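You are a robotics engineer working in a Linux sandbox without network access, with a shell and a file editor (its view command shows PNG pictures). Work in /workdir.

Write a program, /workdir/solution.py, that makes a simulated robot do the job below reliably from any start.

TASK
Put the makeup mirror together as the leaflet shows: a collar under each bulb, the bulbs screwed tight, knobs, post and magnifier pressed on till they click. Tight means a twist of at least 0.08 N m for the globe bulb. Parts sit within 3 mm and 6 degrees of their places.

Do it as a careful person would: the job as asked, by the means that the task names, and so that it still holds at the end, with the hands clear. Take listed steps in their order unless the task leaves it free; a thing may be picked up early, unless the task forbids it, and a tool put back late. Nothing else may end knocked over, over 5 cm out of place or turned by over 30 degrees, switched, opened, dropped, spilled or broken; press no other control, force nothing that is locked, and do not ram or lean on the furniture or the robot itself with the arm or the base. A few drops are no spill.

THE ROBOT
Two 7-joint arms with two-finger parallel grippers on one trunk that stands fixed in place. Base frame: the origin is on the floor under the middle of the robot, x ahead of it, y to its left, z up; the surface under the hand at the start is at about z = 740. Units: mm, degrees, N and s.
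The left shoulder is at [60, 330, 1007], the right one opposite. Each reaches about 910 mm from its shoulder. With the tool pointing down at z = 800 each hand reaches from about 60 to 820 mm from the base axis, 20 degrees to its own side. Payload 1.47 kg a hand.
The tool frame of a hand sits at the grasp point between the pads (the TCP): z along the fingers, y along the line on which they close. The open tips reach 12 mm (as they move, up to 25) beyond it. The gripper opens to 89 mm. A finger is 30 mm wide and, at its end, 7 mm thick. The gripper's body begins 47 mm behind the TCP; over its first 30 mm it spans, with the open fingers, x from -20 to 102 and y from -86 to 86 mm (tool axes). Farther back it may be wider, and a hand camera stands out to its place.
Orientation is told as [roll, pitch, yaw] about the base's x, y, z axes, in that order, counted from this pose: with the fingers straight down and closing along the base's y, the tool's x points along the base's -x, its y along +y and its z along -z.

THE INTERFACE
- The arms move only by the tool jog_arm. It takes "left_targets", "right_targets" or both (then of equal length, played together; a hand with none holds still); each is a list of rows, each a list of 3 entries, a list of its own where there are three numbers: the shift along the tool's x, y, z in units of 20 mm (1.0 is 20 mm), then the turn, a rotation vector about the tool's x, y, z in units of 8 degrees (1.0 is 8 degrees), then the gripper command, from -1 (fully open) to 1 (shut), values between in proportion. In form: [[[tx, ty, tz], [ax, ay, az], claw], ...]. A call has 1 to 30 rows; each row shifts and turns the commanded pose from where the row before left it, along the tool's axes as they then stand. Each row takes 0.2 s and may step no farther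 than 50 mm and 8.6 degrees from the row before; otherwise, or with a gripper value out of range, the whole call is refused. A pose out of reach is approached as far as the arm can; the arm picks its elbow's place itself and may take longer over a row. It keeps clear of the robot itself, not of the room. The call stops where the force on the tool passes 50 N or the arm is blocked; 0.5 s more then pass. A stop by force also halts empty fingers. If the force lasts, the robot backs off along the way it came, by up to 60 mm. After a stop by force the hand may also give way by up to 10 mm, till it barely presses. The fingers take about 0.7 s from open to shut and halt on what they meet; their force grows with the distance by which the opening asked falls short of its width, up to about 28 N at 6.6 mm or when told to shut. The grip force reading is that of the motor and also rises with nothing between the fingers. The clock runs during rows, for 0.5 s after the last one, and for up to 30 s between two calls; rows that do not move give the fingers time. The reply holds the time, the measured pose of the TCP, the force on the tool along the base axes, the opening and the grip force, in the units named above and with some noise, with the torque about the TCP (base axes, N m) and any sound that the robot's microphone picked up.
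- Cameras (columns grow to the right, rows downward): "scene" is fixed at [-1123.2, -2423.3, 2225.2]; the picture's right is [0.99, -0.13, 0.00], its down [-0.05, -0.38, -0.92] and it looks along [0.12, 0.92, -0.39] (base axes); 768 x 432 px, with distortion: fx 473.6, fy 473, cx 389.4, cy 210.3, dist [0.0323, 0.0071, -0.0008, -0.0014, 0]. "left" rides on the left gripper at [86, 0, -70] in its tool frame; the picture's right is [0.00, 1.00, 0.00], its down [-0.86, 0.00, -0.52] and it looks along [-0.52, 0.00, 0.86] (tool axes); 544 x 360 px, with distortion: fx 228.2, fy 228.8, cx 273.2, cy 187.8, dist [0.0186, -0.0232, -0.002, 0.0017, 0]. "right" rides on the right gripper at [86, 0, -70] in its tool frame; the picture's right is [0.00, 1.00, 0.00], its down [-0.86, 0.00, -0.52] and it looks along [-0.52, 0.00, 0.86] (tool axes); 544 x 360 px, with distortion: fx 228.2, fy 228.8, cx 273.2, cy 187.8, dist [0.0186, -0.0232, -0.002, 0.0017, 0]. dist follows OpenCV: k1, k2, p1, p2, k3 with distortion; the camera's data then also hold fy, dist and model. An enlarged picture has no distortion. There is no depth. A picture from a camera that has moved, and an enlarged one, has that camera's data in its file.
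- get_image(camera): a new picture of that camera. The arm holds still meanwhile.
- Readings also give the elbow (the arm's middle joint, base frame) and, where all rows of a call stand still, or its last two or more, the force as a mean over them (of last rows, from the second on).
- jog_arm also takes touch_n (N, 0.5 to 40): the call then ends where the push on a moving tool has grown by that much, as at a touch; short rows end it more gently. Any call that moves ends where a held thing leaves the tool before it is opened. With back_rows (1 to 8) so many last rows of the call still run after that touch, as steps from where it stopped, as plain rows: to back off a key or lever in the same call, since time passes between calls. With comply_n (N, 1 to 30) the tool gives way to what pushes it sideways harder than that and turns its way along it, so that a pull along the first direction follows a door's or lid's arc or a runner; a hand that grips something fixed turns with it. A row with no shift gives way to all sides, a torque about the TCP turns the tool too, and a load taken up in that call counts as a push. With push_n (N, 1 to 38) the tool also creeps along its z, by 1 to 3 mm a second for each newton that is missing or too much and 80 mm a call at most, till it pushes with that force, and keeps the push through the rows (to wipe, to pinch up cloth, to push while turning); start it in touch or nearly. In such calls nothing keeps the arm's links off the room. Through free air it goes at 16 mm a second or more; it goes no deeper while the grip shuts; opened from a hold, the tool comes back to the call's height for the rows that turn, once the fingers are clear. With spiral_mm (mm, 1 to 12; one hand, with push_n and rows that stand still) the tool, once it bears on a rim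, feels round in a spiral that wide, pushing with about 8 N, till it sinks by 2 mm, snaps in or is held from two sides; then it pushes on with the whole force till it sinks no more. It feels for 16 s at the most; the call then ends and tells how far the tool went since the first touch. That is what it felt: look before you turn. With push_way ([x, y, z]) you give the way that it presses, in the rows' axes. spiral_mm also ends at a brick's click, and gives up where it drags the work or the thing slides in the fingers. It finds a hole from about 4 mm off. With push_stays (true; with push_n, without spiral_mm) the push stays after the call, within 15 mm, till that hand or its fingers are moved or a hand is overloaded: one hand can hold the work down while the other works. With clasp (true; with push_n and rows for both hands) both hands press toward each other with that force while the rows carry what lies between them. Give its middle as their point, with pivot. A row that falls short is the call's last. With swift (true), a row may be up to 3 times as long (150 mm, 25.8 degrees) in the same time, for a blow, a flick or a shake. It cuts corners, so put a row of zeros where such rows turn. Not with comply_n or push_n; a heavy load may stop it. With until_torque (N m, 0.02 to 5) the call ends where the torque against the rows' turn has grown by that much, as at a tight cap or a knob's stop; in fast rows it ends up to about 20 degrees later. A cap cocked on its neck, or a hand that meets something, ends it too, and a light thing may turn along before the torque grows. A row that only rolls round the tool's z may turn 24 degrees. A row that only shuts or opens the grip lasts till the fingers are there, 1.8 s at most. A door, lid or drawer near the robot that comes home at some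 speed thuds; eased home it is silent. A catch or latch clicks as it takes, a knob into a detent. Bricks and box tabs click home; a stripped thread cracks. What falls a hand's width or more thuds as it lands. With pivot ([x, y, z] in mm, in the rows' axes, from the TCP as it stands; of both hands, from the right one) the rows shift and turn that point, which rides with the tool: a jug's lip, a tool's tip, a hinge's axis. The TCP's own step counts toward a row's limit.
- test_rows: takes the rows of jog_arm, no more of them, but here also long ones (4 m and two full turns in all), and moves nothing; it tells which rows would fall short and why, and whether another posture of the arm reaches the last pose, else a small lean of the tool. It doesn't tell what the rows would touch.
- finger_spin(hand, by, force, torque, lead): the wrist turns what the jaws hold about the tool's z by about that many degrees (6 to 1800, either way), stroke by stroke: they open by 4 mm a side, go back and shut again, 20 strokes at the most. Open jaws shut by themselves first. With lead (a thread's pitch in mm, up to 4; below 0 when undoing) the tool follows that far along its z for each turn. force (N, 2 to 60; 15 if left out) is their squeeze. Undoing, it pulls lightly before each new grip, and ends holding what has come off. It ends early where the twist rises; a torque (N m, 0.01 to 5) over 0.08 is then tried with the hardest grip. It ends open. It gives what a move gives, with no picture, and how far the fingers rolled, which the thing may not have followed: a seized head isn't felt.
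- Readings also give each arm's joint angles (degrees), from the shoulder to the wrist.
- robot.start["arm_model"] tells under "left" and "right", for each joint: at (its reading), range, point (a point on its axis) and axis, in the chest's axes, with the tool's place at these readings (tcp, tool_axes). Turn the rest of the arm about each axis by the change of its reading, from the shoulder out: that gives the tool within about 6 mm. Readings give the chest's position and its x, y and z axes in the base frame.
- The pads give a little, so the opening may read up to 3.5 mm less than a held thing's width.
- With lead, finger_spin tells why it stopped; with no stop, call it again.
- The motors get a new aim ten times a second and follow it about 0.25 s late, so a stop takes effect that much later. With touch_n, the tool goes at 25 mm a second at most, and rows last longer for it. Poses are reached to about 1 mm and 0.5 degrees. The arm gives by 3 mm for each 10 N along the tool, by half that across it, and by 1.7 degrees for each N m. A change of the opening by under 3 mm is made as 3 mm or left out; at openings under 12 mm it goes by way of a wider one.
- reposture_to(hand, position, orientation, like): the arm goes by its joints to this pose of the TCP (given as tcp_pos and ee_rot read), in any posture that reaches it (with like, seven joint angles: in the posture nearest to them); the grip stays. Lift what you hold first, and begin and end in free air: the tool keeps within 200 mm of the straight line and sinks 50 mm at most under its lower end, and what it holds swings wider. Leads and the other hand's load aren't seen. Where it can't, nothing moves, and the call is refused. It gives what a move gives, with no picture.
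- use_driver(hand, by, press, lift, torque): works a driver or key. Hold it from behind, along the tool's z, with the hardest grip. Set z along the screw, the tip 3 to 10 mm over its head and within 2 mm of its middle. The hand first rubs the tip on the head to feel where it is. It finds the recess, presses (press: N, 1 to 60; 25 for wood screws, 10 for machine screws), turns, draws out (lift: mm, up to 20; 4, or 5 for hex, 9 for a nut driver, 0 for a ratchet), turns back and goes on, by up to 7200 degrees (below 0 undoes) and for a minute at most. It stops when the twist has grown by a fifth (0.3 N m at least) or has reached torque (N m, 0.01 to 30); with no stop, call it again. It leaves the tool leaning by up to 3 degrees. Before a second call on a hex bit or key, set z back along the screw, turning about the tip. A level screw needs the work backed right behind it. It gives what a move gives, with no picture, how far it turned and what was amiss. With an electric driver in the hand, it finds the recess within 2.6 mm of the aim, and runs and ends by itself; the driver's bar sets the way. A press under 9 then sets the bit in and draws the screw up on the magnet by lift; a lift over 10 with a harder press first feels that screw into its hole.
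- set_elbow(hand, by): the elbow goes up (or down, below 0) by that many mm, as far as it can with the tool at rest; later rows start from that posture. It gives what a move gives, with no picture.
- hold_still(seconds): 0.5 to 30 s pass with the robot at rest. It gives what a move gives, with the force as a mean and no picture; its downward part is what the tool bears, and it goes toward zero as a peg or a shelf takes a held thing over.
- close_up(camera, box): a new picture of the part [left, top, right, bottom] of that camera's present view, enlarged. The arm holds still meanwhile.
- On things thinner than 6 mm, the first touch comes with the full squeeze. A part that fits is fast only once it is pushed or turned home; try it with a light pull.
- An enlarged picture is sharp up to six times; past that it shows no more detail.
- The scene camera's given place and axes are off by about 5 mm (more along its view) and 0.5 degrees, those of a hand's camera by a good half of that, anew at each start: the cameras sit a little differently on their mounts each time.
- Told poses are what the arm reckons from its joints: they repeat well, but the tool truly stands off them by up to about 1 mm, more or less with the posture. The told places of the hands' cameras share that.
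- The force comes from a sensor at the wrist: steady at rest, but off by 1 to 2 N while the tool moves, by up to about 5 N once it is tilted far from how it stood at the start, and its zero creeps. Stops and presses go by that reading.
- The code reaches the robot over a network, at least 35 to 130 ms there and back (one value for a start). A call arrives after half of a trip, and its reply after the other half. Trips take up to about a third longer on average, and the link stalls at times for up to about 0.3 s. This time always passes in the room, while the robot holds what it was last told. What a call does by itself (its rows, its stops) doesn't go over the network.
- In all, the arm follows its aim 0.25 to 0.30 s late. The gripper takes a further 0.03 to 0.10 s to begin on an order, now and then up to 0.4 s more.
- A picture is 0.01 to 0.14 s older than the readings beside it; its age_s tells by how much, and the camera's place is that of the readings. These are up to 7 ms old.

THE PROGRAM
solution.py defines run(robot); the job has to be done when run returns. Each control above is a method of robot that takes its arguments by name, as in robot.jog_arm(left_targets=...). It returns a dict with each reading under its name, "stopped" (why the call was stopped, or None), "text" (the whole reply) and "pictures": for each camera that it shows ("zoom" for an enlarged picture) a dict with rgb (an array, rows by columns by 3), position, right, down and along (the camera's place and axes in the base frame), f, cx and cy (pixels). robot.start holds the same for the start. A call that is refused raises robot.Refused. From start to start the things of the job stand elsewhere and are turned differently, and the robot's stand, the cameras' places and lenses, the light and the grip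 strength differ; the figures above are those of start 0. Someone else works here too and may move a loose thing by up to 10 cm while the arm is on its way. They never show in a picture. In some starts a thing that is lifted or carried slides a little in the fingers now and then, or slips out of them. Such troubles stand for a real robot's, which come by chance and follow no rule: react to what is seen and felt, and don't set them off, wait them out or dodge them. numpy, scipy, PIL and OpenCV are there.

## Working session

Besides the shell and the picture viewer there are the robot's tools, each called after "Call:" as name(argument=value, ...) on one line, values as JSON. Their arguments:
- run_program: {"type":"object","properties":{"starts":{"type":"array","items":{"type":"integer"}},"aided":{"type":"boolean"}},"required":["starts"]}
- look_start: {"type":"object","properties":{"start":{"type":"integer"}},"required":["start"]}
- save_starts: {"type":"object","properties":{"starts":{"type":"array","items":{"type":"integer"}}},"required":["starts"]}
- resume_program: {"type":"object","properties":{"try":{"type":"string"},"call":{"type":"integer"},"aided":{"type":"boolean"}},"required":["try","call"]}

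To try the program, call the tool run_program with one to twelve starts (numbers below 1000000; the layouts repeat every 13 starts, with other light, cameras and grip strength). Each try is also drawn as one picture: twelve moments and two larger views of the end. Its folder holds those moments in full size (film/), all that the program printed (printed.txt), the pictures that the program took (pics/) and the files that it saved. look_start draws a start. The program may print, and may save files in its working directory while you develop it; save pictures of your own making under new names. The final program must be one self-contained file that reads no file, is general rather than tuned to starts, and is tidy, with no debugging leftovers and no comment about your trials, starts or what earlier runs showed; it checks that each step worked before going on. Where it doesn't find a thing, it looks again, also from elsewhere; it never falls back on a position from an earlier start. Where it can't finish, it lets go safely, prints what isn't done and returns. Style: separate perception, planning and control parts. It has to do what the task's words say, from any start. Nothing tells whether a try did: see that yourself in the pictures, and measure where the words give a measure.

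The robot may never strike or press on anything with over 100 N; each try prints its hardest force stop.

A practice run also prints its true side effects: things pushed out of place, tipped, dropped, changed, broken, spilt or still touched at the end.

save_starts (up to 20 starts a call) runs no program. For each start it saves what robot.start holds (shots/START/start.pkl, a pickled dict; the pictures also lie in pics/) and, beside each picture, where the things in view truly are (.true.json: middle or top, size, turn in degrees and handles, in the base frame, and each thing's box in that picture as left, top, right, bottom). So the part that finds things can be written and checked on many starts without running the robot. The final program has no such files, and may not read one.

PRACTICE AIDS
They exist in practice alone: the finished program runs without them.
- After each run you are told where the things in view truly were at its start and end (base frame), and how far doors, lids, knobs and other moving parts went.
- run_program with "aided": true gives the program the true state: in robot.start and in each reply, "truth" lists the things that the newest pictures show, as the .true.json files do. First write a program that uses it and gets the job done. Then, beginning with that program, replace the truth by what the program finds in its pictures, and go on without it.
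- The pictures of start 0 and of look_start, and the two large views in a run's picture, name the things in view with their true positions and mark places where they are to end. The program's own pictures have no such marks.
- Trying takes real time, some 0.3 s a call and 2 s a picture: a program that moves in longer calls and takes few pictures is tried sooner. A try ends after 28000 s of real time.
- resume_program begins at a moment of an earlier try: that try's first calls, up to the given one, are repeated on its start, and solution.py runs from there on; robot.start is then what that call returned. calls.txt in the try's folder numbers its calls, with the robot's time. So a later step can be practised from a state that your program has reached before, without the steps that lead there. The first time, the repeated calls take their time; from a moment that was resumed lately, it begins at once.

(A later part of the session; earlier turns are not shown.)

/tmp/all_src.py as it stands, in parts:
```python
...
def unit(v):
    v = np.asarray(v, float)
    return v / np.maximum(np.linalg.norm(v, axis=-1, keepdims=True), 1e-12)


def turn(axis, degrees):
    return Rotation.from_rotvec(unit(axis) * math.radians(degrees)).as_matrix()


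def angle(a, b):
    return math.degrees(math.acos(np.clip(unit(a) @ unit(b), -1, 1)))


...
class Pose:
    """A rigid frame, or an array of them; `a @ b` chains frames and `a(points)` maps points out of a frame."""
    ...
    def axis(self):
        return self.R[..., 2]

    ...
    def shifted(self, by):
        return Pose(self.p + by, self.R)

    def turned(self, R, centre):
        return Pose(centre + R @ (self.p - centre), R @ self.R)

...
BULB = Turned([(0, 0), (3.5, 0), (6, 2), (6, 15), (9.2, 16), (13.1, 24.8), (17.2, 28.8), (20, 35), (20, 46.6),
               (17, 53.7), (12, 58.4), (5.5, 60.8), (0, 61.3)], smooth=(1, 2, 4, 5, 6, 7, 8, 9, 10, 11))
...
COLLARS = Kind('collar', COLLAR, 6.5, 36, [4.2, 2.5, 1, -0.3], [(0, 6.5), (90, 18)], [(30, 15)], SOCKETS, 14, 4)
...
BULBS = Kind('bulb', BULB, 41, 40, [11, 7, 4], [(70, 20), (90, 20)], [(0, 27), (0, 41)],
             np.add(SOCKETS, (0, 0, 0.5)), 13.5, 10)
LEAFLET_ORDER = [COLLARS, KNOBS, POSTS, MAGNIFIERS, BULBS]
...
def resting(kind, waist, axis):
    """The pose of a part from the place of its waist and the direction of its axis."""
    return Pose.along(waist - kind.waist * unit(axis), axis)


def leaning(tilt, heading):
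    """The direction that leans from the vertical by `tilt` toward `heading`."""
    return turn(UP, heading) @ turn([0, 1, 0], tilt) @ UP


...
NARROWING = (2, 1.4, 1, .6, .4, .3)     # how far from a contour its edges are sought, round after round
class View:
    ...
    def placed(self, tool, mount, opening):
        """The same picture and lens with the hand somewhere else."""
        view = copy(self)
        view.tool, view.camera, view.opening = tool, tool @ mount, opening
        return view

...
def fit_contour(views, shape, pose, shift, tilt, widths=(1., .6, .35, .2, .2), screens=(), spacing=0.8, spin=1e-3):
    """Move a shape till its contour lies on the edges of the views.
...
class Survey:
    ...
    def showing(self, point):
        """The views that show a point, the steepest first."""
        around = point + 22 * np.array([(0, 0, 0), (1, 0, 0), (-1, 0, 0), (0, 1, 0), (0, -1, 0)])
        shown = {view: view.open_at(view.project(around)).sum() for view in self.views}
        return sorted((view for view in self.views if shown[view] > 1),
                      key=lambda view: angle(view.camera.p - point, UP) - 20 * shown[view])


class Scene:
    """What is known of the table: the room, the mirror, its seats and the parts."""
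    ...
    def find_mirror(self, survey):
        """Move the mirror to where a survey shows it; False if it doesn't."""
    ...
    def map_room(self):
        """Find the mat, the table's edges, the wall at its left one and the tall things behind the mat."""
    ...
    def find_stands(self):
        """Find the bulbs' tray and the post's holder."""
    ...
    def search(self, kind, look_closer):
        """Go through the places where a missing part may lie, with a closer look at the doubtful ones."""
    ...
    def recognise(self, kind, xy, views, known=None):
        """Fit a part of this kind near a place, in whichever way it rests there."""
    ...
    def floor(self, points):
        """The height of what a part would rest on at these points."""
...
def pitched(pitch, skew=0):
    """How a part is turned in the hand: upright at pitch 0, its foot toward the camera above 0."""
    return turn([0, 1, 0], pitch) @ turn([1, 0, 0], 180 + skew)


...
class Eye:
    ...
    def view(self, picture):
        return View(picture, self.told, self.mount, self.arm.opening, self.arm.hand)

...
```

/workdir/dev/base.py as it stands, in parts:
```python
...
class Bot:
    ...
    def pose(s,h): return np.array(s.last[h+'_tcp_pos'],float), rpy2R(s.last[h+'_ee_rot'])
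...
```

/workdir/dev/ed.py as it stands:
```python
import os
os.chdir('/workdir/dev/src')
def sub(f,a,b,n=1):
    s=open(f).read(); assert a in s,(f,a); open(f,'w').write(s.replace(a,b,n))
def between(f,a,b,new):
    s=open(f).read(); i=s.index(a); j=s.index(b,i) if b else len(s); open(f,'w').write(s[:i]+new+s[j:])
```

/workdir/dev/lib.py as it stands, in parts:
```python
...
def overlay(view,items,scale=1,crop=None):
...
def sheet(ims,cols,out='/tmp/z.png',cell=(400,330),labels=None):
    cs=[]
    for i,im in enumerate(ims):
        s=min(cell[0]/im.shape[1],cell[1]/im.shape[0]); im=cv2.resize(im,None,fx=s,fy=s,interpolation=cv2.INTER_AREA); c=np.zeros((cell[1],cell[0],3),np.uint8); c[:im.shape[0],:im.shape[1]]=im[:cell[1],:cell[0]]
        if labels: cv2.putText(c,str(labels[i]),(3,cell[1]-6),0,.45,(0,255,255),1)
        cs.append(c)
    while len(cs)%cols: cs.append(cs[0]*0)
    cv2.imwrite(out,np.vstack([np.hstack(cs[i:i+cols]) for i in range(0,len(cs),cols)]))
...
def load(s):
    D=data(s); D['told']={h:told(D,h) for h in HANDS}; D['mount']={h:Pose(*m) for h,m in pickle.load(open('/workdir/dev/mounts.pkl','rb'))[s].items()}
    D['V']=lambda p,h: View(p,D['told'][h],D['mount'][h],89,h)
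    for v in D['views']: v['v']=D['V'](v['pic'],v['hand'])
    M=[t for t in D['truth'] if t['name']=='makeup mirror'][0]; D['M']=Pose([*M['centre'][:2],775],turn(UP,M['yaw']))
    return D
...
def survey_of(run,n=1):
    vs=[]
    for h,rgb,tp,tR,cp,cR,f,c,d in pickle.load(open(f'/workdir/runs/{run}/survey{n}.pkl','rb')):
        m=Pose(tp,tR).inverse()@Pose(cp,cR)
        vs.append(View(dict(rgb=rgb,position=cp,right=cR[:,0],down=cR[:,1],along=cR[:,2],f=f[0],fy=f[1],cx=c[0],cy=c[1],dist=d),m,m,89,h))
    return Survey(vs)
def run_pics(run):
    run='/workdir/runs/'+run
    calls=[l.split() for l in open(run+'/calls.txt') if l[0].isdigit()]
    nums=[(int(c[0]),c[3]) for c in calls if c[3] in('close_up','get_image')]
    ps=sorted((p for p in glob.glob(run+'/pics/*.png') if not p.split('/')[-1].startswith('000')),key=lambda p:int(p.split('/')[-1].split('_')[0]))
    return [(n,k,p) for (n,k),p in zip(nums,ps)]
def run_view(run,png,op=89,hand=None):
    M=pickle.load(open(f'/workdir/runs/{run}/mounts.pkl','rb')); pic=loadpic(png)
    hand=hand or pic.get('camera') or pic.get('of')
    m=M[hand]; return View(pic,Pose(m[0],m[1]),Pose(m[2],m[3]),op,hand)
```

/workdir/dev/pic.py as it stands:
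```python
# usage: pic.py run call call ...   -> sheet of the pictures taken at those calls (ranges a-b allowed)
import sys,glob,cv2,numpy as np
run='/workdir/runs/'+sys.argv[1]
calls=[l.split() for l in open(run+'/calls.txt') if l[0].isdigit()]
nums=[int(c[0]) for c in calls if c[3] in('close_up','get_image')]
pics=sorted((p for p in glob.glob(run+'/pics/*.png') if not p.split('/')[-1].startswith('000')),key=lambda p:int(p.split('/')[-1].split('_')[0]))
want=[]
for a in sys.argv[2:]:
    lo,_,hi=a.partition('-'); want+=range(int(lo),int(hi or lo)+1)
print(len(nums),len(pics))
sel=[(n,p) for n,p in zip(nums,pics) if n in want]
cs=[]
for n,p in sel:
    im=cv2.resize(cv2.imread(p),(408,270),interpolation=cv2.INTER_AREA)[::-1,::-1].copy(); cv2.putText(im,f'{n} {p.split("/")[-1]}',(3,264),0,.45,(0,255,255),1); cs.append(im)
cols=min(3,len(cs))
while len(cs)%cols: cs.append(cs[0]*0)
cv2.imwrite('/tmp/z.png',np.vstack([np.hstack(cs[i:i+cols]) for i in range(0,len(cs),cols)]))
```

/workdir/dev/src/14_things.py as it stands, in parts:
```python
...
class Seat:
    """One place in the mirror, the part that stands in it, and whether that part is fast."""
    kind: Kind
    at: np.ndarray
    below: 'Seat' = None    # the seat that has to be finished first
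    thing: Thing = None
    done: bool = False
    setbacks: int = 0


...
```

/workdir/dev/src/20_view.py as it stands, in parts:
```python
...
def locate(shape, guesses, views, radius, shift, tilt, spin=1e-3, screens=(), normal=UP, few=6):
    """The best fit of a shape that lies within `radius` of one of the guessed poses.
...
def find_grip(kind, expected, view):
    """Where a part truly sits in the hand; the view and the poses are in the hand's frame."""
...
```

```bash
cd /workdir; grep -E "^\[(3408|3564|3599|2065|4723|4826|2143)\]   grip" runs/015_start*/log.txt | cut -c1-60; grep -v cand runs/015_start55/log.txt | sed -n '/^\[33[5-9]/,/^\[3700/p' | grep -vE "travel|stroke|tighten" | head -40 | cut -c1-200; echo; grep -v cand runs/015_start60/log.txt | sed -n '/^\[468/,/^\[476/p' | cut -c1-200; python3 dev/pic.py 015_start64 757-768
```

```text
runs/015_start53/log.txt:[3408]   grip bulb 0.61 [ 0.06 -0.2
runs/015_start53/log.txt:[3564]   grip bulb 0.60 [ 0.02 -0.1
runs/015_start53/log.txt:[3599]   grip bulb 0.66 [ 0.07 -0.2
runs/015_start53/log.txt:[4826]   grip bulb 0.54 [-0.67 -0.0
runs/015_start57/log.txt:[2065]   grip bulb 0.59 [0.1  0.08 
runs/015_start60/log.txt:[4723]   grip bulb 0.38 [0.18 0.07 
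runs/015_start63/log.txt:[2143]   grip bulb 0.76 [0.08 0.02 
runs/015_start64/log.txt:[2065]   grip bulb 0.64 [0.21 0.02 
runs/015_start64/log.txt:[3564]   grip bulb 0.68 [-0.13  0.1
[3352]  plan right 2.19 final [383.01  73.48 759.88] 70.16 tilt 40.16 29.96 grip [ 0.    0.   13.15] open 54.00
[3384]   take 0.82 1.00 [-0.2  -4.01  0.03] 4.29 [383.07  72.48 760.47]
[3397]   shut 39.20 [-0.17  0.02 -0.34] [ 0.5 -0.5  0.1]
[3419]   grip bulb 0.76 [ 0.36 -0.08  0.15] 0.46 loose 0.77 [ 0.42 -0.06  0.13] 0.58
[3426]   sight [np.float64(1.0), np.float64(1.0), np.float64(1.0)] 0.79 [ 0.01 -0.95  0.28] own 0.83 [-0.14  0.   -0.01] [ 613.48 -183.76  775.42]
[3439]   aim [0. 0. 0.] err [ 0.1   0.01 -0.22]
[3446]   felt 8.39 [-0.12  0.1   8.39]
[3454]   inspect bulb 0.78 1.00 [-0.12  0.06  8.53] 0.30
[3454] == call 611 bulb [120.    0.    0.5] secure
[3454]  screw plan right 0.75 165 0.27
[3468]   inspect bulb 0.88 1.00 [-0.05 -0.08  9.06] 0.62
[3837]   inspect bulb 0.85 0.95 [ 0.03 -0.06  0.79] 0.44
[3837] == call 663 bulb [-120.   -82.     0.5] bring
[3840]  plan left 5.00 final [466.4  312.14 768.95] 90.08 tilt 30.08 59.97 grip [ 0.    0.   13.15] open 54.00
[3861]   take 0.79 1.00 [ 0.12 -0.86  0.  ] 0.24 [466.38 311.19 768.94]
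[3873]   shut 39.60 [ 0.02  0.29 -0.12] [-0.1 -0.4 -0.2]
[3883]   REFUSED it found no way there; nothing moved [522.35  62.32 877.05] [-13.2   30.32  49.26 149.31  15.51 -53.61 152.  ]
[3902]   grip bulb 0.68 [-0.1   0.06  0.14] 0.95 loose 0.71 [ 2.26  0.23 -4.82] 8.73
[3908]   sight [np.float64(1.0), np.float64(1.0), np.float64(1.0)] 0.79 [-2.01  0.87  0.11] own 0.82 [ 0.    0.03 -0.02] [530.07  57.35 774.56]
[3922]   aim [0. 0. 0.] err [-0.49 -0.08  0.18]
[3928]   felt 8.76 [-0.44 -0.15  8.76]
[3935]   inspect bulb 0.75 0.90 [-0.05  0.13  8.15] 0.57
[3935] == call 688 bulb [-120.   -82.     0.5] secure
[3935]  screw plan left 0.77 165 0.27
[3948]   inspect bulb 0.78 1.00 [ 0.   -0.04  7.89] 1.39
[4336]   inspect bulb 0.78 0.94 [ 0.01 -0.06  0.65] 0.51
[4336] == call 746 bulb [120.  -82.    0.5] bring
[4338]  plan left 5.43 STAGE [612.49 362.44 759.3 ] 90.97 tilt 10.97 10.00 grip [ 0.    0.   13.15] open 54.00
[4354]   take 0.78 1.00 [-0.21 -1.26  0.  ] 0.28 [612.48 361.22 759.28]
[4366]   shut 39.20 [-0.11  0.32 -0.79] [ 0.3 -0.6 -0.3]
[4383]   grip bulb 0.65 [-0.05 -0.12  0.  ] 0.46 loose 0.65 [-0.04  0.06 -0.11] 0.68
[4405] == call 762 bulb [120.  -82.    0.5] bring
[4408]  plan right 2.12 final [380.14  -0.31 759.78] 70.06 tilt 40.06 30.10 grip [ 0.    0.   13.15] open 54.00
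[4432]   take 0.83 1.00 [ 1.61 -1.53  0.18] 1.12 [381.48  -1.71 760.7 ]
[4448]   shut 39.20 [-0.15 -0.22  0.07] [ 0.   0.  -0.2]
[4471]   grip bulb 0.74 [ 0.04 -0.04  0.4 ] 0.79 loose 0.75 [-0.03 -0.04  0.51] 0.82
[4478]   sight [np.float64(1.0), np.float64(1.0), np.float64(0.56)] 0.75 [ 0.54 -0.32 -0.08] own 0.84 [-0.07  0.   -0.01] [ 531.43 -182.97  775.3 ]
[4493]   aim [0. 0. 0.] err [0.35 0.19 0.65]
[4500]   felt 8.55 [-0.04  0.    8.55]
[4508]   inspect bulb 0.74 1.00 [-0.17 -0.01  8.63] 0.38

[4681]   travel left 0 [800.77 160.76 840.45] err 1.06 1.62
[4683]   take 0.62 0.94 [-1.11  0.24 -0.03] 3.21 [800.22 160.52 769.08]
[4695]   shut 40.00 [ 0.22 -0.26 -0.75] [ 1.2 -0.4  0. ]
[4721]   travel left 1 [417.69  76.   828.29] err 0.36 1.80
[4723]   grip bulb 0.38 [0.18 0.07 0.01] 0.18 loose 0.61 [-3.65  0.49 -8.6 ] 13.19
[4725]  replan 2.31 13.37 10.21 False
[4738]   travel left 0 [420.2   -2.13 828.21] err 0.46 1.33
[4740]   grip bulb 0.51 [0.18 0.32 0.06] 0.85 loose 0.66 [-1.23  0.38  1.83] 2.08
[4762] == call 895 bulb [-120.     0.     0.5] bring
166 166
```

View /tmp/z.png

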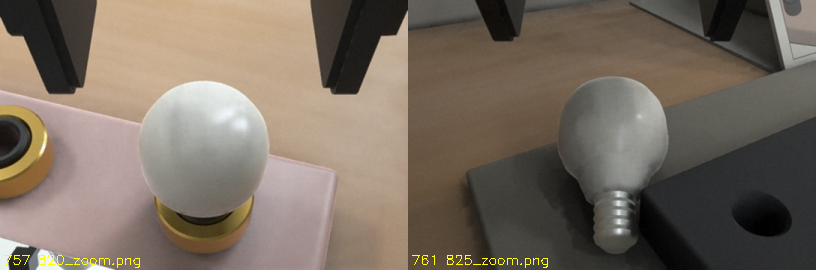

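```bash
cd /workdir; grep -v cand runs/015_start53/log.txt | sed -n '/^\[33[5-9]/,/^\[37[0-9][0-9]/p' | grep -vE "travel|stroke|tighten" | head -40 | cut -c1-200; echo; grep -v cand runs/015_start57/log.txt | sed -n '/^\[20[1-9]/,/^\[21[0-9][0-9]/p' | grep -vE "travel|stroke|tighten" | cut -c1-200; cat dev/pic.py
```

```text
[3353]  plan left 2.96 final [434.3  247.66 759.78] 70.34 tilt 40.34 29.65 grip [-5.    0.   13.15] open 54.00
[3373]   take 0.71 1.00 [-0.32  0.55  0.  ] 0.84 [434.09 247.67 760.02]
[3387]   shut 40.00 [ 0.02 -0.24 -0.1 ] [-0.3  0.8 -0.7]
[3408]   grip bulb 0.61 [ 0.06 -0.29 -0.09] 0.62 loose 0.73 [ 19.33   0.79 -24.96] 46.04
[3414]   sight [np.float64(1.0), np.float64(1.0), np.float64(1.0)] 0.75 [ 0.69  1.79 -1.67] own 0.83 [ 0.05  0.08 -0.01] [399.96 -16.79 772.25]
[3431]   aim [0. 0. 0.] err [-0.11  0.11  0.85]
[3436]   felt 12.13 [ 0.71 -0.61 12.13]
[3445]   push 7 [410.9 -20.4 833.9] [  0.2 -28.8 165. ] F [-0.2  0.   5. ] idle [-0.5  0.5 -0.5]
[3445]   pushed 11.69 [ 1.36 -0.92 11.7 ]
[3452]   aim [0.9 0.  0. ] err [ 0.12 -0.38  0.32]
[3458]   felt 11.79 [ 1.56 -0.52 11.8 ]
[3468]   push 7 [411.  -20.3 833.9] [  0.2 -28.7 165. ] F [-0.6  1.4  5.8] idle [-0.4  0.3 -0.2]
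[3468]   pushed 11.67 [ 1.55 -0.84 11.68]
[3474]   aim [0.  0.9 0. ] err [-0.41  0.23  0.69]
[3480]   felt 12.38 [ 0.35  1.12 12.39]
[3489]   push 7 [410.7 -19.6 834. ] [ -0.1 -29.  164.6] F [-0.1  0.4  6.5] idle [-0.5  0.5 -0.4]
[3489]   pushed 11.82 [ 1.08  0.24 11.84]
[3497]   aim [-0.9  0.   0. ] err [-0.41 -0.23  0.24]
[3502]   felt 12.34 [-0.74 -0.85 12.34]
[3511]   push 7 [409.9 -20.8 833.7] [  0.4 -28.8 164.9] F [ 0.7 -0.4  6.5] idle [-0.6  0.5 -0.4]
[3511]   pushed 11.50 [ 0.32 -1.47 11.5 ]
[3521]   push 7 [410.  -20.9 833.6] [  0.4 -28.8 164.9] F [ 1.1 -0.7  6.1] idle [-0.6  0.5 -0.4]
[3521]   pushed 11.40 [ 0.42 -1.57 11.4 ]
[3534]   aim [-0.  -0.9  0. ] err [-0.15  0.14  0.61]
[3541]   felt 11.40 [ 0.35 -1.58 11.4 ]
[3550]   push 7 [409.8 -21.2 833.5] [  0.3 -28.7 165. ] F [-0.4  1.4  5.7] idle [-0.4  0.3 -0.4]
[3550]   pushed 11.28 [ 0.33 -1.82 11.28]
[3564]   grip bulb 0.60 [ 0.02 -0.15 -0.06] 0.24 loose 0.73 [ 19.3    0.94 -24.91] 46.22
[3571]   sight [np.float64(1.0), np.float64(1.0), np.float64(1.0)] 0.77 [-0.   -0.33 -1.62] own 0.82 [ 0.07  0.04 -0.01] [400.03 -17.08 772.29]
[3575]  replan 12.70 45.55 5.27 False
[3599]   grip bulb 0.66 [ 0.07 -0.23 -0.04] 0.77 loose 0.75 [-7.81  0.03 15.1 ] 25.74
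[3618] == call 613 bulb [120.   82.    0.5] bring
[3623]  plan right 2.15 final [ 399.62 -140.    770.98] 70.02 tilt 40.02 29.70 grip [ 0.    0.   13.15] open 54.00
[3649]   take 0.79 1.00 [  3.23  -1.15 -10.97] 1.84 [ 403.25 -140.01  760.53]
[3649] == call 619 bulb [120.   82.    0.5] bring
[3653]  plan right 2.09 final [ 403.25 -140.01  760.53] 69.22 tilt 39.22 29.70 grip [ 0.    0.   13.15] open 54.00
[3663]   take 0.81 1.00 [ 0.05 -0.06 -0.  ] 0.12 [ 403.34 -139.99  760.53]
[3673]   shut 39.70 [-0.18 -0.1   0.08] [ 0.8 -0.2  0.3]
[3693]   grip bulb 0.71 [0.6  0.14 0.43] 0.47 loose 0.71 [0.56 0.13 0.54] 0.41
[3700]   sight [np.float64(1.0), np.float64(1.0), np.float64(0.45)] 0.77 [-0.2  -0.88 -1.75] own 0.83 [ 0.05  0.   -0.01] [399.88 -17.96 772.17]

[2032]   take 0.90 0.89 [-0.6  -1.11 -0.12] 0.70 [585.34 200.49 794.01]
[2050]   shut 39.20 [ 0.01 -0.69 -0.35] [0.2 0.2 0.7]
[2065]   grip bulb 0.59 [0.1  0.08 0.64] 0.37 loose 0.75 [-26.8   -0.05  -6.43] 42.02
[2071]   sight [np.float64(1.0), np.float64(1.0), np.float64(1.0)] 0.76 [-0.16  0.99 -0.13] own 0.79 [-0.11 -0.07  0.01] [716.42  16.44 774.08]
[2084]   aim [0. 0. 0.] err [-0.05 -0.36  0.21]
[2090]   felt 11.61 [-0.7   0.05 11.6 ]
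[2099]   push 7 [712.1  16.5 839.2] [ -0.3 -11.1  -0.2] F [-3.4  2.1  6.4] idle [0.4 0.1 0.4]
[2099]   pushed 10.92 [-1.11 -0.15 10.91]
[2109]   inspect bulb 0.78 1.00 [-0.    0.2   9.57] 2.76
# usage: pic.py run call call ...   -> sheet of the pictures taken at those calls (ranges a-b allowed)
import sys,glob,cv2,numpy as np
run='/workdir/runs/'+sys.argv[1]
calls=[l.split() for l in open(run+'/calls.txt') if l[0].isdigit()]
nums=[int(c[0]) for c in calls if c[3] in('close_up','get_image')]
pics=sorted((p for p in glob.glob(run+'/pics/*.png') if not p.split('/')[-1].startswith('000')),key=lambda p:int(p.split('/')[-1].split('_')[0]))
want=[]
for a in sys.argv[2:]:
    lo,_,hi=a.partition('-'); want+=range(int(lo),int(hi or lo)+1)
print(len(nums),len(pics))
sel=[(n,p) for n,p in zip(nums,pics) if n in want]
cs=[]
for n,p in sel:
    im=cv2.resize(cv2.imread(p),(408,270),interpolation=cv2.INTER_AREA)[::-1,::-1].copy(); cv2.putText(im,f'{n} {p.split("/")[-1]}',(3,264),0,.45,(0,255,255),1); cs.append(im)
cols=min(3,len(cs))
while len(cs)%cols: cs.append(cs[0]*0)
cv2.imwrite('/tmp/z.png',np.vstack([np.hstack(cs[i:i+cols]) for i in range(0,len(cs),cols)]))
```

```bash
cd /workdir; grep "== call" runs/015_start53/log.txt | grep -B2 "call 613"; python3 dev/pic.py 015_start53 555-619; grep -v cand runs/015_start53/log.txt | sed -n '/^\[3700/,/^\[38[0-9][0-9]/p' | grep -vE "travel|stroke|tighten" | cut -c1-200; grep -h -A3 "grip bulb" runs/015_start*/log.txt | grep felt | awk '{print $3}' | sort -n | tr '\n' ' '
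```

```text
[2992] == call 507 bulb [-120.    82.     0.5] secure
[3349] == call 555 bulb [120.   82.    0.5] bring
[3618] == call 613 bulb [120.   82.    0.5] bring
147 147
[3700]   sight [np.float64(1.0), np.float64(1.0), np.float64(0.45)] 0.77 [-0.2  -0.88 -1.75] own 0.83 [ 0.05  0.   -0.01] [399.88 -17.96 772.17]
[3714]   aim [0. 0. 0.] err [-0.16 -0.42  0.55]
[3721]   felt 8.69 [-0.39  0.37  8.69]
[3728]   inspect bulb 0.71 0.95 [0.24 0.07 8.66] 0.46
[3728] == call 639 bulb [120.   82.    0.5] secure
[3729]  screw plan left 0.84 165 0.37
[3744]   inspect bulb 0.71 0.98 [ 0.17 -0.08  6.8 ] 0.31
7.67 8.11 8.17 8.26 8.32 8.36 8.39 8.43 8.47 8.48 8.50 8.51 8.52 8.55 8.65 8.69 8.71 8.72 8.73 8.74 8.75 8.76 8.77 8.81 8.81 8.86 8.89 8.92 8.93 8.97 9.04 9.06 9.07 9.10 9.12 9.19 9.20 9.23 9.25 9.29 9.36 9.52 9.55 9.57 9.60 9.65 9.70 9.89 10.07 10.94 11.61 12.13 
```

View /tmp/z.png

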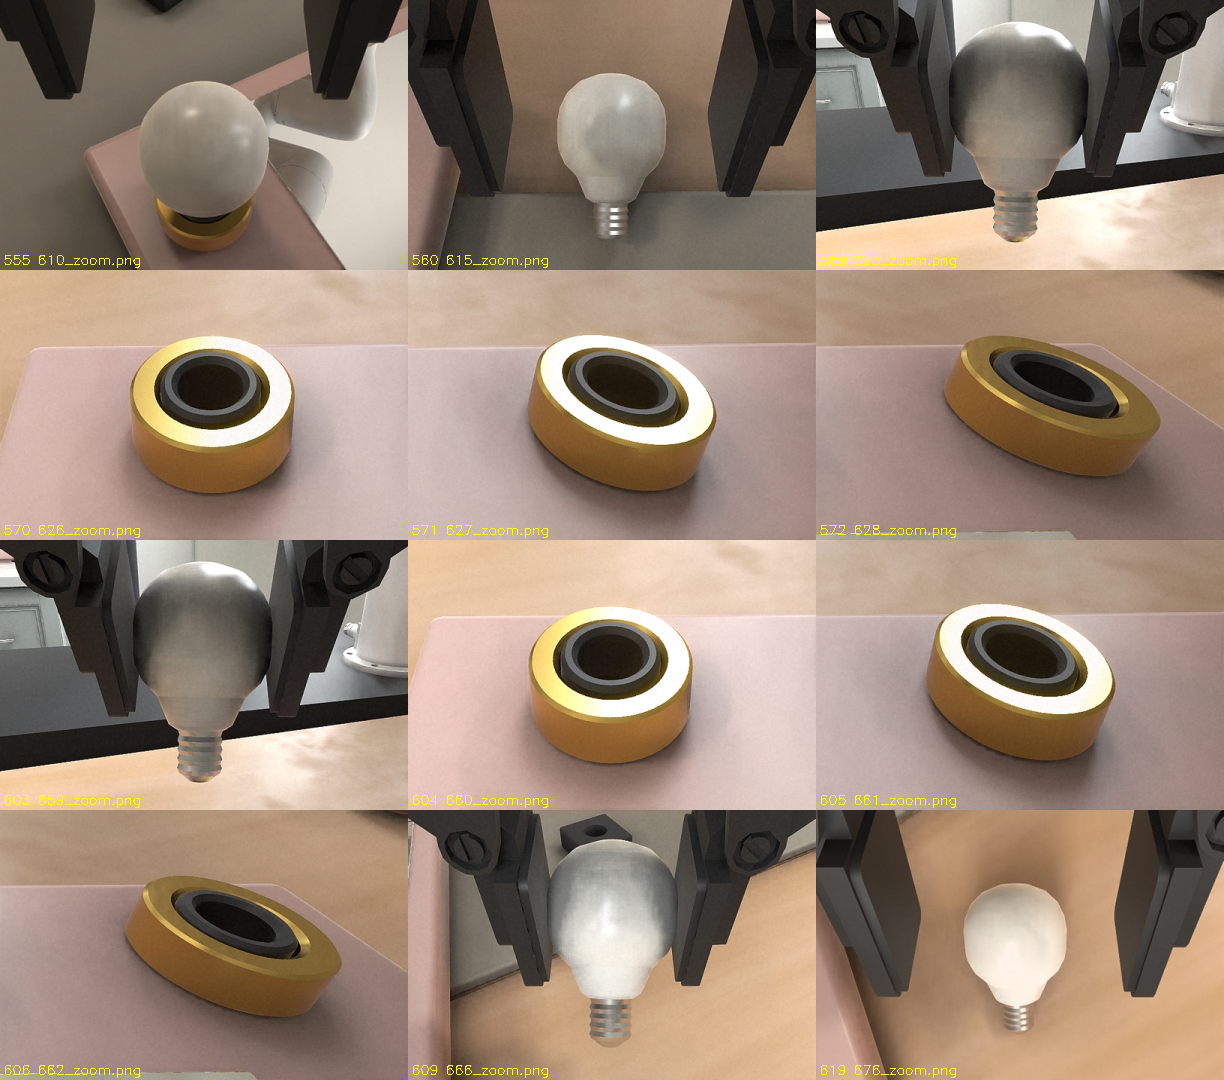

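```bash
cd /workdir; cat > /tmp/g1.py <<'E'
exec(open('/workdir/dev/lib.py').read())
note=lambda *a:None
import re
def scan(run,call,hand,pitch,w,op):
    png=[p for n,k,p in run_pics(run) if n==call][0]
    v=run_view(run,png,op,hand); M=pickle.load(open(f'/workdir/runs/{run}/mounts.pkl','rb'))[hand]
    v=v.placed(Pose(),Pose(M[2],M[3]),op)
    e=Pose(w,pitched(pitch))@Pose([0,0,-41]); ims=[]
    for t in range(-48,49,6):
        g=e.turned(turn([0,1,0],t),np.array(w,float))
        f=fit_contour([v],BULB,g,(3,1,3),.3,NARROWING,(),1.2)
        print(t,round(f.score,2),f.points,round(f.evidence),f.pose([0,0,41])-w)
        if t in(-48,-24,-12,0,12,24): ims.append(overlay(v,[(BULB,f.pose)],2,30))
    return ims
ims=scan('015_start53',569,'left',30,[-5,0,13.15],40)
sheet(ims,3,cell=(420,560))
run='015_start53'
png=[p for n,k,p in run_pics(run) if n==560][0]
v=run_view(run,png,54,'left'); S=survey_of(run)
C=Scene(); C.survey=S; C.map_room(); C.find_mirror(S); C.find_stands()
xy=np.array([434.1,247.7]); f0=C.recognise(BULBS,xy,[v]); ax=f0.pose.axis; h=math.degrees(math.atan2(ax[1],ax[0]))
vs=S.showing(np.r_[xy,760])[:5]
for t in range(60,100,4):
    p=resting(BULBS,np.r_[xy,760],leaning(t,h))
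    print(t,[(round(float(f.score),2),round(f.evidence),f.pose([0,0,41])[2].round(1)) for f in (fit_contour(x,BULB,p,(2,2,.3),.3,NARROWING,(),1.2) for x in ([v],vs))], C.floor(p.p[None]))
E
python3 /tmp/g1.py
```

```text
-48 0.54 119 43 [ 1.09 -0.28 -0.03]
-42 0.48 140 43 [ 0.66 -0.24  0.09]
-36 0.5 154 49 [ 0.68 -0.21  0.04]
-30 0.48 160 49 [ 0.04 -0.18  0.61]
-24 0.49 166 51 [ 0.01 -0.14  0.54]
-18 0.45 175 47 [ 0.3  -0.11  0.07]
-12 0.48 175 52 [ 0.29 -0.06 -0.2 ]
-6 0.53 174 60 [ 0.48 -0.15 -0.36]
0 0.59 172 71 [ 0.38 -0.12 -0.41]
6 0.64 163 75 [ 0.49 -0.07 -0.48]
12 0.69 160 82 [ 0.01 -0.03 -0.11]
18 0.7 167 87 [-0.09  0.05  0.02]
24 0.66 159 77 [-0.05  0.04  0.12]
30 0.59 162 66 [-0.43 -0.03  0.78]
36 0.57 171 66 [-0.62  0.01  1.04]
42 0.61 181 77 [-0.07  0.05  0.36]
48 0.6 177 74 [0.22 0.17 0.33]
60 [(0.65, 92, np.float64(760.0)), (0.57, 199, np.float64(760.0))] [748.99]
64 [(0.67, 97, np.float64(760.0)), (0.6, 206, np.float64(760.0))] [748.99]
68 [(0.65, 91, np.float64(760.0)), (0.63, 216, np.float64(760.0))] [748.99]
72 [(0.7, 98, np.float64(760.0)), (0.67, 239, np.float64(760.1))] [748.99]
76 [(0.74, 104, np.float64(760.0)), (0.7, 247, np.float64(760.1))] [748.99]
80 [(0.72, 97, np.float64(760.0)), (0.71, 250, np.float64(760.1))] [748.99]
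84 [(0.72, 96, np.float64(760.0)), (0.66, 232, np.float64(760.1))] [748.99]
88 [(0.7, 94, np.float64(760.0)), (0.67, 222, np.float64(760.1))] [748.99]
92 [(0.69, 89, np.float64(760.0)), (0.66, 213, np.float64(760.0))] [748.99]
96 [(0.68, 94, np.float64(760.0)), (0.66, 202, np.float64(760.0))] [748.99]
```

View /tmp/z.png

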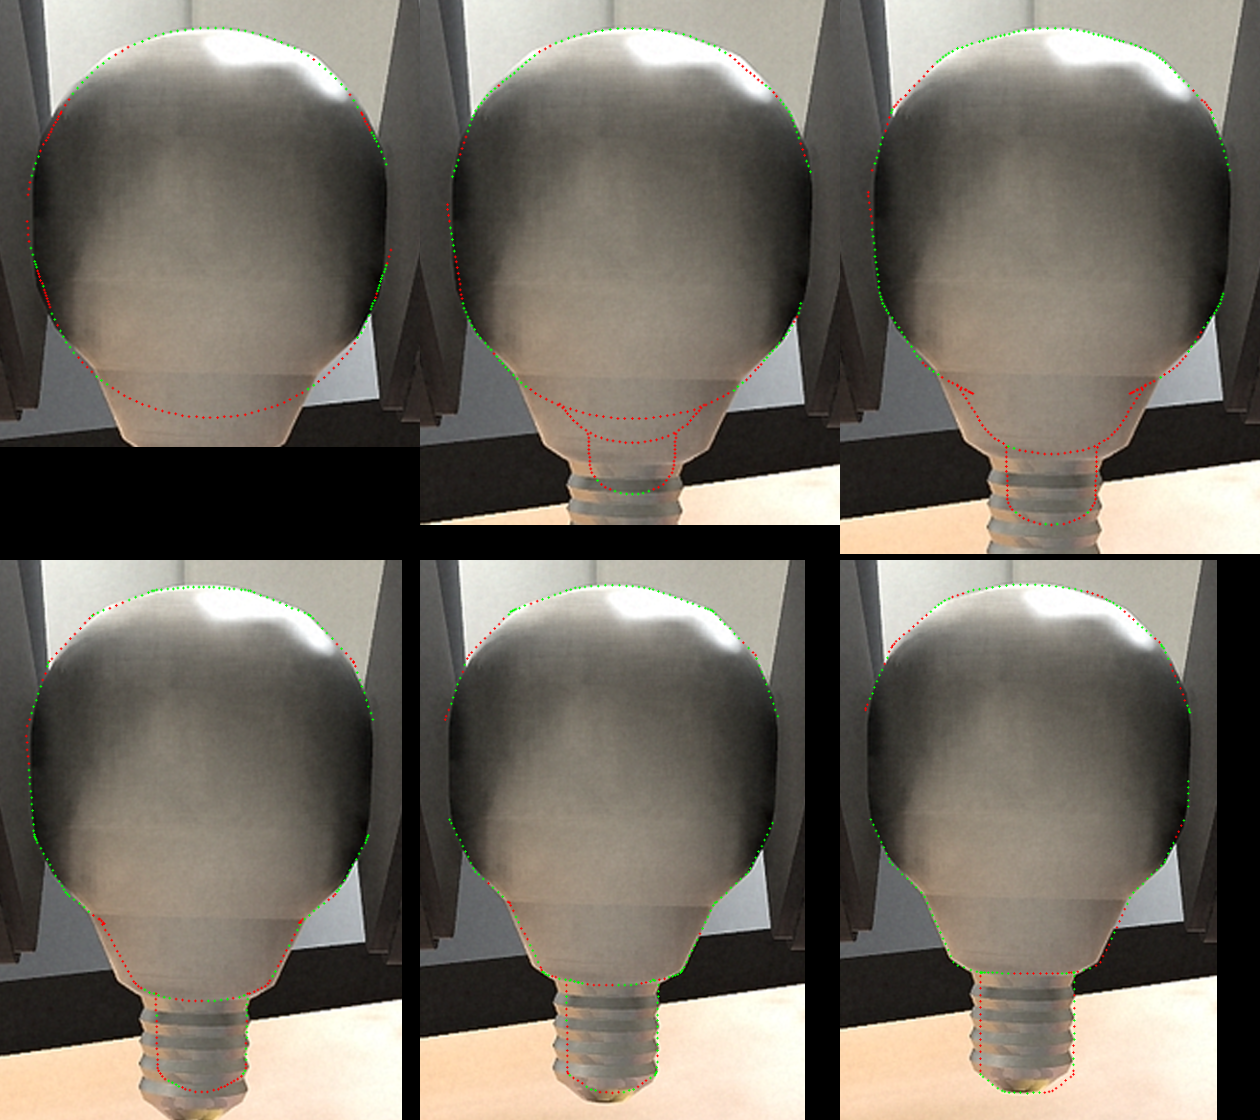

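```bash
cd /workdir; cat > /tmp/g2.py <<'E'
exec(open('/workdir/dev/lib.py').read())
note=lambda *a:None
import re
def cases():
    out=[]
    for run in sorted(glob.glob('/workdir/runs/015_start*')):
        run=run.split('/')[-1]
        if not os.path.exists(f'/workdir/runs/{run}/calls.txt'): continue
        L=open(f'/workdir/runs/{run}/log.txt').read().split('== call ')[1:]; pics=run_pics(run); M=pickle.load(open(f'/workdir/runs/{run}/mounts.pkl','rb'))
        for b in L:
            m=re.search(r'plan (\w+) \S+ final \[.*?\] (\S+) tilt \S+ (\S+) grip \[(.*?)\]',b); g=re.search(r'grip (\w+) (\S+) \[(.*?)\] (\S+) loose (\S+) \[(.*?)\] (\S+)',b); s=re.search(r'shut (\S+)',b)
            if not(m and g): continue
            c=int(b.split()[0]); png=[p for n,k,p in pics if n>c][1]; h=m[1]; op=float(s[1]); kind={k.name:k for k in LEAFLET_ORDER}[g[1]]
            v=run_view(run,png,op,h).placed(Pose(),Pose(M[h][2],M[h][3]),op); w=np.array(m[4].split(),float)
            es=[Pose(w,pitched(sg*round(float(m[3]),-1)))@Pose([0,0,-kind.waist]) for sg in (1,-1)]
            e=max(es,key=lambda e:fit_contour([v],kind.shape,e,(.7,1,.5),1.5,(1.5,1,.6,.4,.3,.3)).evidence)
            f=re.search(r'felt (\S+)',b)
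            out.append(dict(run=run,call=c,kind=kind,view=v,e=e,w=w,lie=float(m[2]),felt=f and float(f[1]),pitch=round(math.degrees(math.atan2(-e.axis[0],-e.axis[2]))),logged=float(g[2])))
    return out
if __name__=='__main__':
  for c in cases():
    if c['kind'] is not BULBS: continue
    T=np.arange(-48,49,4); fs=[fit_contour([c['view']],BULB,c['e'].turned(turn([0,1,0],t),c['w']),(1.5,1,1.5),.3,(1.5,1,.6,.4,.3),(),1.2) for t in T]
    ev=np.array([f.evidence for f in fs]); i=ev.argmax()
    print(c['run'][-2:],c['call'],'pitch',c['pitch'],'lie',round(c['lie']),'felt',c['felt'],'log',c['logged'],'| at0',round(fs[12].score,2),round(ev[12]),'best',T[i],round(fs[i].score,2),round(ev[i]),fs[i].pose([0,0,41])-c['w'])
E
python3 /tmp/g2.py
```

```text
52 342 pitch 20 lie 4 felt 8.81 log 0.61 | at0 0.62 72 best -4 0.65 83 [-0.54  0.03  0.36]
52 512 pitch 20 lie 3 felt 9.6 log 0.58 | at0 0.58 72 best 0 0.58 72 [-0.77  0.36  0.92]
52 602 pitch 40 lie 70 felt 9.19 log 0.34 | at0 0.36 28 best 44 0.42 43 [-1.68 -0.03 -0.24]
52 681 pitch 60 lie 90 felt 8.86 log 0.72 | at0 0.71 83 best 12 0.7 89 [-0.02  0.14  1.64]
52 758 pitch 30 lie 90 felt 8.51 log 0.76 | at0 0.77 96 best 0 0.77 96 [-0.87  0.15 -0.71]
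52 866 pitch 40 lie 69 felt 8.81 log 0.72 | at0 0.7 79 best 4 0.69 79 [-0.47 -0.01  0.17]
53 336 pitch 0 lie 1 felt 9.55 log 0.75 | at0 0.66 75 best -4 0.74 86 [-0.96 -0.11 -0.64]
53 413 pitch 0 lie 2 felt 10.94 log 0.66 | at0 0.67 75 best 4 0.73 89 [-0.35 -0.15  0.26]
53 485 pitch 30 lie 71 felt 8.89 log 0.72 | at0 0.73 89 best 0 0.73 89 [-0.64 -0.15  0.46]
53 555 pitch 30 lie 70 felt 12.13 log 0.61 | at0 0.59 71 best 20 0.69 85 [ 0.19  0.06 -0.14]
53 619 pitch 30 lie 69 felt 8.69 log 0.71 | at0 0.7 92 best 0 0.7 92 [ 0.58 -0.04  0.47]
53 698 pitch 50 lie 91 felt 8.77 log 0.71 | at0 0.69 79 best 4 0.7 82 [-0.44 -0.17  0.61]
53 806 pitch 30 lie 70 felt 8.97 log 0.54 | at0 0.66 76 best 0 0.66 76 [ 0.28 -0.07 -1.12]
55 383 pitch 10 lie 2 felt 9.7 log 0.75 | at0 0.76 110 best 0 0.76 110 [ 0.34 -0.13  0.54]
55 455 pitch 30 lie 69 felt 9.1 log 0.73 | at0 0.72 87 best 0 0.72 87 [-0.42  0.01  0.91]
55 586 pitch 30 lie 70 felt 8.39 log 0.76 | at0 0.75 90 best 0 0.75 90 [ 0.3  -0.06 -0.07]
55 663 pitch 60 lie 90 felt 8.76 log 0.68 | at0 0.69 82 best 12 0.68 91 [-0.08  0.03  0.76]
55 762 pitch 30 lie 70 felt 8.55 log 0.74 | at0 0.74 91 best 0 0.74 91 [-0.48 -0.06  0.63]
55 865 pitch 30 lie 70 felt 8.92 log 0.79 | at0 0.78 98 best 0 0.78 98 [ 0.1  -0.11  0.75]
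57 363 pitch 10 lie 3 felt 11.61 log 0.59 | at0 0.62 72 best -4 0.66 73 [-0.3   0.01  0.56]
57 443 pitch 40 lie 70 felt 8.73 log 0.66 | at0 0.65 75 best 0 0.65 75 [-0.53  0.01  1.46]
57 522 pitch 40 lie 90 felt 9.65 log 0.7 | at0 0.73 89 best 0 0.73 89 [-0.34 -0.12  1.4 ]
57 621 pitch 30 lie 70 felt 8.48 log 0.64 | at0 0.65 77 best 0 0.65 77 [-0.66 -0.04 -0.1 ]
60 339 pitch 10 lie 3 felt 10.07 log 0.67 | at0 0.68 87 best 0 0.68 87 [-0.21 -0.1   2.18]
60 440 pitch 50 lie 89 felt 9.25 log 0.76 | at0 0.73 88 best 4 0.77 95 [-0.73 -0.08  1.79]
60 606 pitch 30 lie 70 felt 8.17 log 0.76 | at0 0.78 96 best 0 0.78 96 [ 0.31 -0.15  0.2 ]
60 703 pitch 30 lie 70 felt 9.23 log 0.71 | at0 0.68 81 best 0 0.68 81 [-0.59 -0.15  0.45]
60 800 pitch 40 lie 70 felt 8.11 log 0.67 | at0 0.65 74 best 0 0.65 74 [ 0.22 -0.04  0.62]
61 372 pitch 50 lie 90 felt 9.12 log 0.74 | at0 0.73 85 best 4 0.71 87 [-1.36 -0.03  1.64]
61 480 pitch 40 lie 89 felt 8.75 log 0.67 | at0 0.6 68 best -4 0.67 75 [-0.65  0.03  1.23]
61 576 pitch 30 lie 69 felt 9.07 log 0.68 | at0 0.68 80 best 0 0.68 80 [-0.4  -0.07  0.92]
61 684 pitch 30 lie 69 felt 8.71 log 0.65 | at0 0.65 75 best 0 0.65 75 [-0.2  -0.16  1.18]
61 786 pitch 40 lie 69 felt 8.32 log 0.7 | at0 0.68 80 best 0 0.68 80 [-0.78  0.    0.99]
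61 888 pitch 30 lie 69 felt 9.06 log 0.66 | at0 0.71 84 best 0 0.71 84 [-0.39 -0.09  0.53]
62 372 pitch 40 lie 90 felt 8.43 log 0.62 | at0 0.61 70 best 0 0.61 70 [-0.1  -0.11  0.73]
62 471 pitch 60 lie 90 felt 8.26 log 0.65 | at0 0.65 70 best 8 0.64 77 [-0.82 -0.04  0.95]
62 561 pitch 50 lie 91 felt 8.36 log 0.72 | at0 0.7 79 best 0 0.7 79 [-0.44 -0.12  1.16]
62 648 pitch 30 lie 70 felt 7.67 log 0.69 | at0 0.7 84 best 0 0.7 84 [-0.39  0.08  0.81]
62 749 pitch 30 lie 70 felt 8.65 log 0.68 | at0 0.69 83 best 0 0.69 83 [-0.49 -0.    0.52]
62 845 pitch 30 lie 70 felt 8.47 log 0.67 | at0 0.67 78 best 0 0.67 78 [-0.54 -0.18  0.8 ]
63 354 pitch 0 lie 1 felt 9.52 log 0.76 | at0 0.74 86 best -4 0.79 94 [-0.83 -0.1   0.3 ]
63 434 pitch 10 lie 2 felt 8.52 log 0.6 | at0 0.61 77 best 0 0.61 77 [-0.93 -0.15  0.25]
63 517 pitch 50 lie 90 felt 9.04 log 0.68 | at0 0.68 78 best 0 0.68 78 [-0.99 -0.08  0.09]
63 610 pitch 30 lie 69 felt 9.36 log 0.66 | at0 0.65 76 best 0 0.65 76 [-0.57 -0.11 -0.14]
63 707 pitch 40 lie 70 felt 8.5 log 0.73 | at0 0.72 85 best 0 0.72 85 [ 0.35 -0.04 -0.15]
63 788 pitch 40 lie 91 felt 9.29 log 0.71 | at0 0.71 81 best 0 0.71 81 [-0.37 -0.01  0.44]
64 398 pitch 20 lie 1 felt 8.93 log 0.64 | at0 0.63 73 best 0 0.63 73 [ 0.17 -0.12  1.24]
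64 483 pitch 50 lie 89 felt 8.74 log 0.74 | at0 0.68 80 best 20 0.62 80 [-1.9  -0.04  1.06]
64 588 pitch 30 lie 70 felt 9.57 log 0.66 | at0 0.67 76 best 0 0.67 76 [ 0.28 -0.01  0.56]
64 673 pitch 60 lie 90 felt 9.2 log 0.68 | at0 0.68 77 best 12 0.66 82 [-0.66 -0.06  1.54]
64 832 pitch 50 lie 69 felt 8.72 log 0.67 | at0 0.67 78 best 4 0.71 79 [-0.32  0.05  0.62]
64 929 pitch 30 lie 69 felt 9.89 log 0.64 | at0 0.64 73 best 0 0.64 73 [-0.31  0.01  0.82]
```

```bash
cd /workdir; cat > /tmp/e1.py <<'E'
exec(open('/workdir/dev/ed.py').read())
between('20_view.py','def find_grip(',None,'''def find_grip(kind, expected, view):
    """Where a part truly sits in the hand; the view and the poses are in the hand's frame."""
    waist = expected([0, 0, kind.waist])
    ray = unit(view.camera.p - waist)

    def merit(fit):
        slide = np.linalg.norm(fit.pose([0, 0, kind.waist]) - waist)
        return fit.score - 0.002 * (slide + angle(fit.pose.axis, expected.axis))

    steady, fits = fit_contour([view], kind.shape, expected, (.7, 1, .5), 1.5, (1.5, 1, .6, .4, .3, .3)), []
    for tilt in range(-48, 49, 8):
        guesses = [expected.turned(turn([0, 1, 0], tilt), waist).shifted(depth * ray) for depth in range(-9, 10, 3)]
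        fits.append(locate(kind.shape, guesses, [view], 14, (4, 1, 4), 6, normal=ray, few=1))
    slipped = max((fit for fit in fits if fit.evidence > steady.evidence), key=merit, default=steady)
    note('  grip', kind.name, steady.score, steady.pose.p - expected.p, angle(steady.pose.axis, expected.axis), 'loose', slipped.score, slipped.pose.p - expected.p, angle(slipped.pose.axis, expected.axis), 'SLIP' * bool(merit(slipped) > merit(steady) + 0.04))  # DBG
    return slipped if merit(slipped) > merit(steady) + 0.04 else steady
''')
E
python3 /tmp/e1.py; cat > /tmp/g3.py <<'E'
__name__='x'
exec(open('/tmp/g2.py').read())
rng=np.random.default_rng(0); res={}
cs=cases(); t0=time.time()
for c in cs:
    k=c['kind']
    if k is COLLARS and rng.random()<.7: continue
    f=find_grip(k,c['e'],c['view']); W=lambda p:p([0,0,k.waist])
    a=angle(f.pose.axis,c['e'].axis); d=W(f.pose)-c['w']
    if a>2.5 or np.linalg.norm(d)>1.5: print(c['run'][-2:],c['call'],k.name,c['pitch'],'felt',c['felt'],round(f.score,2),round(a,1),d)
    t=rng.choice([0,0,8,-8,20,-20]); s=np.array([rng.uniform(-5,5),0,rng.uniform(-6,6)])
    e=f.pose.turned(turn([0,1,0],t),W(f.pose)).shifted(s); g=find_grip(k,e,c['view'])
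    res.setdefault(k.name,[]).append((round(float(np.linalg.norm(g.pose.p-f.pose.p)),1),round(angle(g.pose.axis,f.pose.axis))))
print(time.time()-t0)
for k,v in res.items(): print(k,sorted(v))
E
python3 /tmp/g3.py
```

```text
Traceback (most recent call last):
  File "/tmp/g3.py", line 2, in <module>
    exec(open('/tmp/g2.py').read())
    ~~~~^^^^^^^^^^^^^^^^^^^^^^^^^^^
  File "<string>", line 1, in <module>
  File "<string>", line 4, in <module>
  File "/tmp/all_src.py", line 354, in <module>
    @dataclass(eq=False)
     ~~~~~~~~~^^^^^^^^^^
AttributeError: 'NoneType' object has no attribute '__dict__'. Did you mean: '__dir__'?
```

```bash
cd /workdir; sed -i "s/    below: 'Seat' = None    # the seat/    below: object = None    # the seat/" dev/src/14_things.py; python3 /tmp/g3.py
```

```text
52 200 knob 0 felt 7.5 0.92 0.2 [ 0.31  0.02 -3.08]
52 602 bulb 40 felt 9.19 0.75 1.1 [ 0.78  0.05 -4.9 ]
53 232 knob 0 felt 6.48 0.74 0.6 [-1.1   0.03 -1.03]
53 806 bulb 30 felt 8.97 0.67 1.6 [ 0.9  -0.09 -1.36]
60 339 bulb 10 felt 10.07 0.7 2.0 [-1.05 -0.17  3.6 ]
60 440 bulb 50 felt 9.25 0.76 2.0 [-0.65 -0.08  1.65]
61 372 bulb 50 felt 9.12 0.74 2.1 [-1.26 -0.05  1.52]
61 480 bulb 40 felt 8.75 0.66 1.6 [-0.85  0.01  1.37]
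61 786 bulb 40 felt 8.32 0.7 1.4 [-1.05 -0.01  1.15]
64 483 bulb 50 felt 8.74 0.73 2.5 [-2.05  0.01  1.64]
108.24575591087341
collar [(0.1, 0), (0.1, 0), (0.1, 0), (0.1, 0), (0.2, 0), (0.2, 0), (0.2, 0), (0.2, 0), (0.2, 0), (0.2, 0), (0.2, 0), (0.3, 0), (0.3, 0), (0.3, 0), (0.4, 0), (0.5, 0), (0.5, 0), (1.4, 0)]
knob [(0.1, 0), (0.1, 0), (0.2, 0), (0.2, 0), (0.3, 0), (0.3, 0), (0.3, 0), (0.4, 0), (0.4, 0), (0.5, 0), (0.6, 0), (0.6, 0), (0.6, 0), (1.1, 0), (1.2, 1), (1.4, 0), (2.2, 3), (2.9, 1)]
post [(0.2, 0), (0.5, 1), (0.6, 1), (0.8, 1), (0.9, 1), (0.9, 1), (1.1, 1), (2.5, 1), (4.2, 2)]
magnifier [(0.1, 0), (0.1, 0), (0.2, 0), (0.2, 0), (0.4, 0), (0.4, 0), (0.5, 0), (0.8, 1), (1.9, 1)]
bulb [(0.0, 0), (0.1, 0), (0.1, 0), (0.1, 0), (0.1, 0), (0.1, 0), (0.1, 1), (0.2, 0), (0.2, 0), (0.2, 1), (0.3, 0), (0.3, 0), (0.3, 0), (0.3, 1), (0.4, 0), (0.4, 1), (0.5, 0), (0.5, 0), (0.5, 1), (0.5, 1), (0.6, 0), (0.6, 1), (0.6, 1), (0.7, 1), (0.7, 1), (0.8, 2), (0.9, 0), (0.9, 0), (0.9, 1), (0.9, 2), (1.0, 1), (1.0, 1), (1.1, 2), (1.2, 1), (1.2, 2), (1.5, 0), (1.5, 2), (1.6, 1), (1.7, 0), (1.7, 1), (1.7, 2), (3.0, 4), (3.0, 4), (3.0, 5), (3.6, 6), (5.3, 7), (5.5, 8), (5.7, 9), (9.8, 14), (13.9, 20), (24.4, 36), (34.9, 53)]
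```

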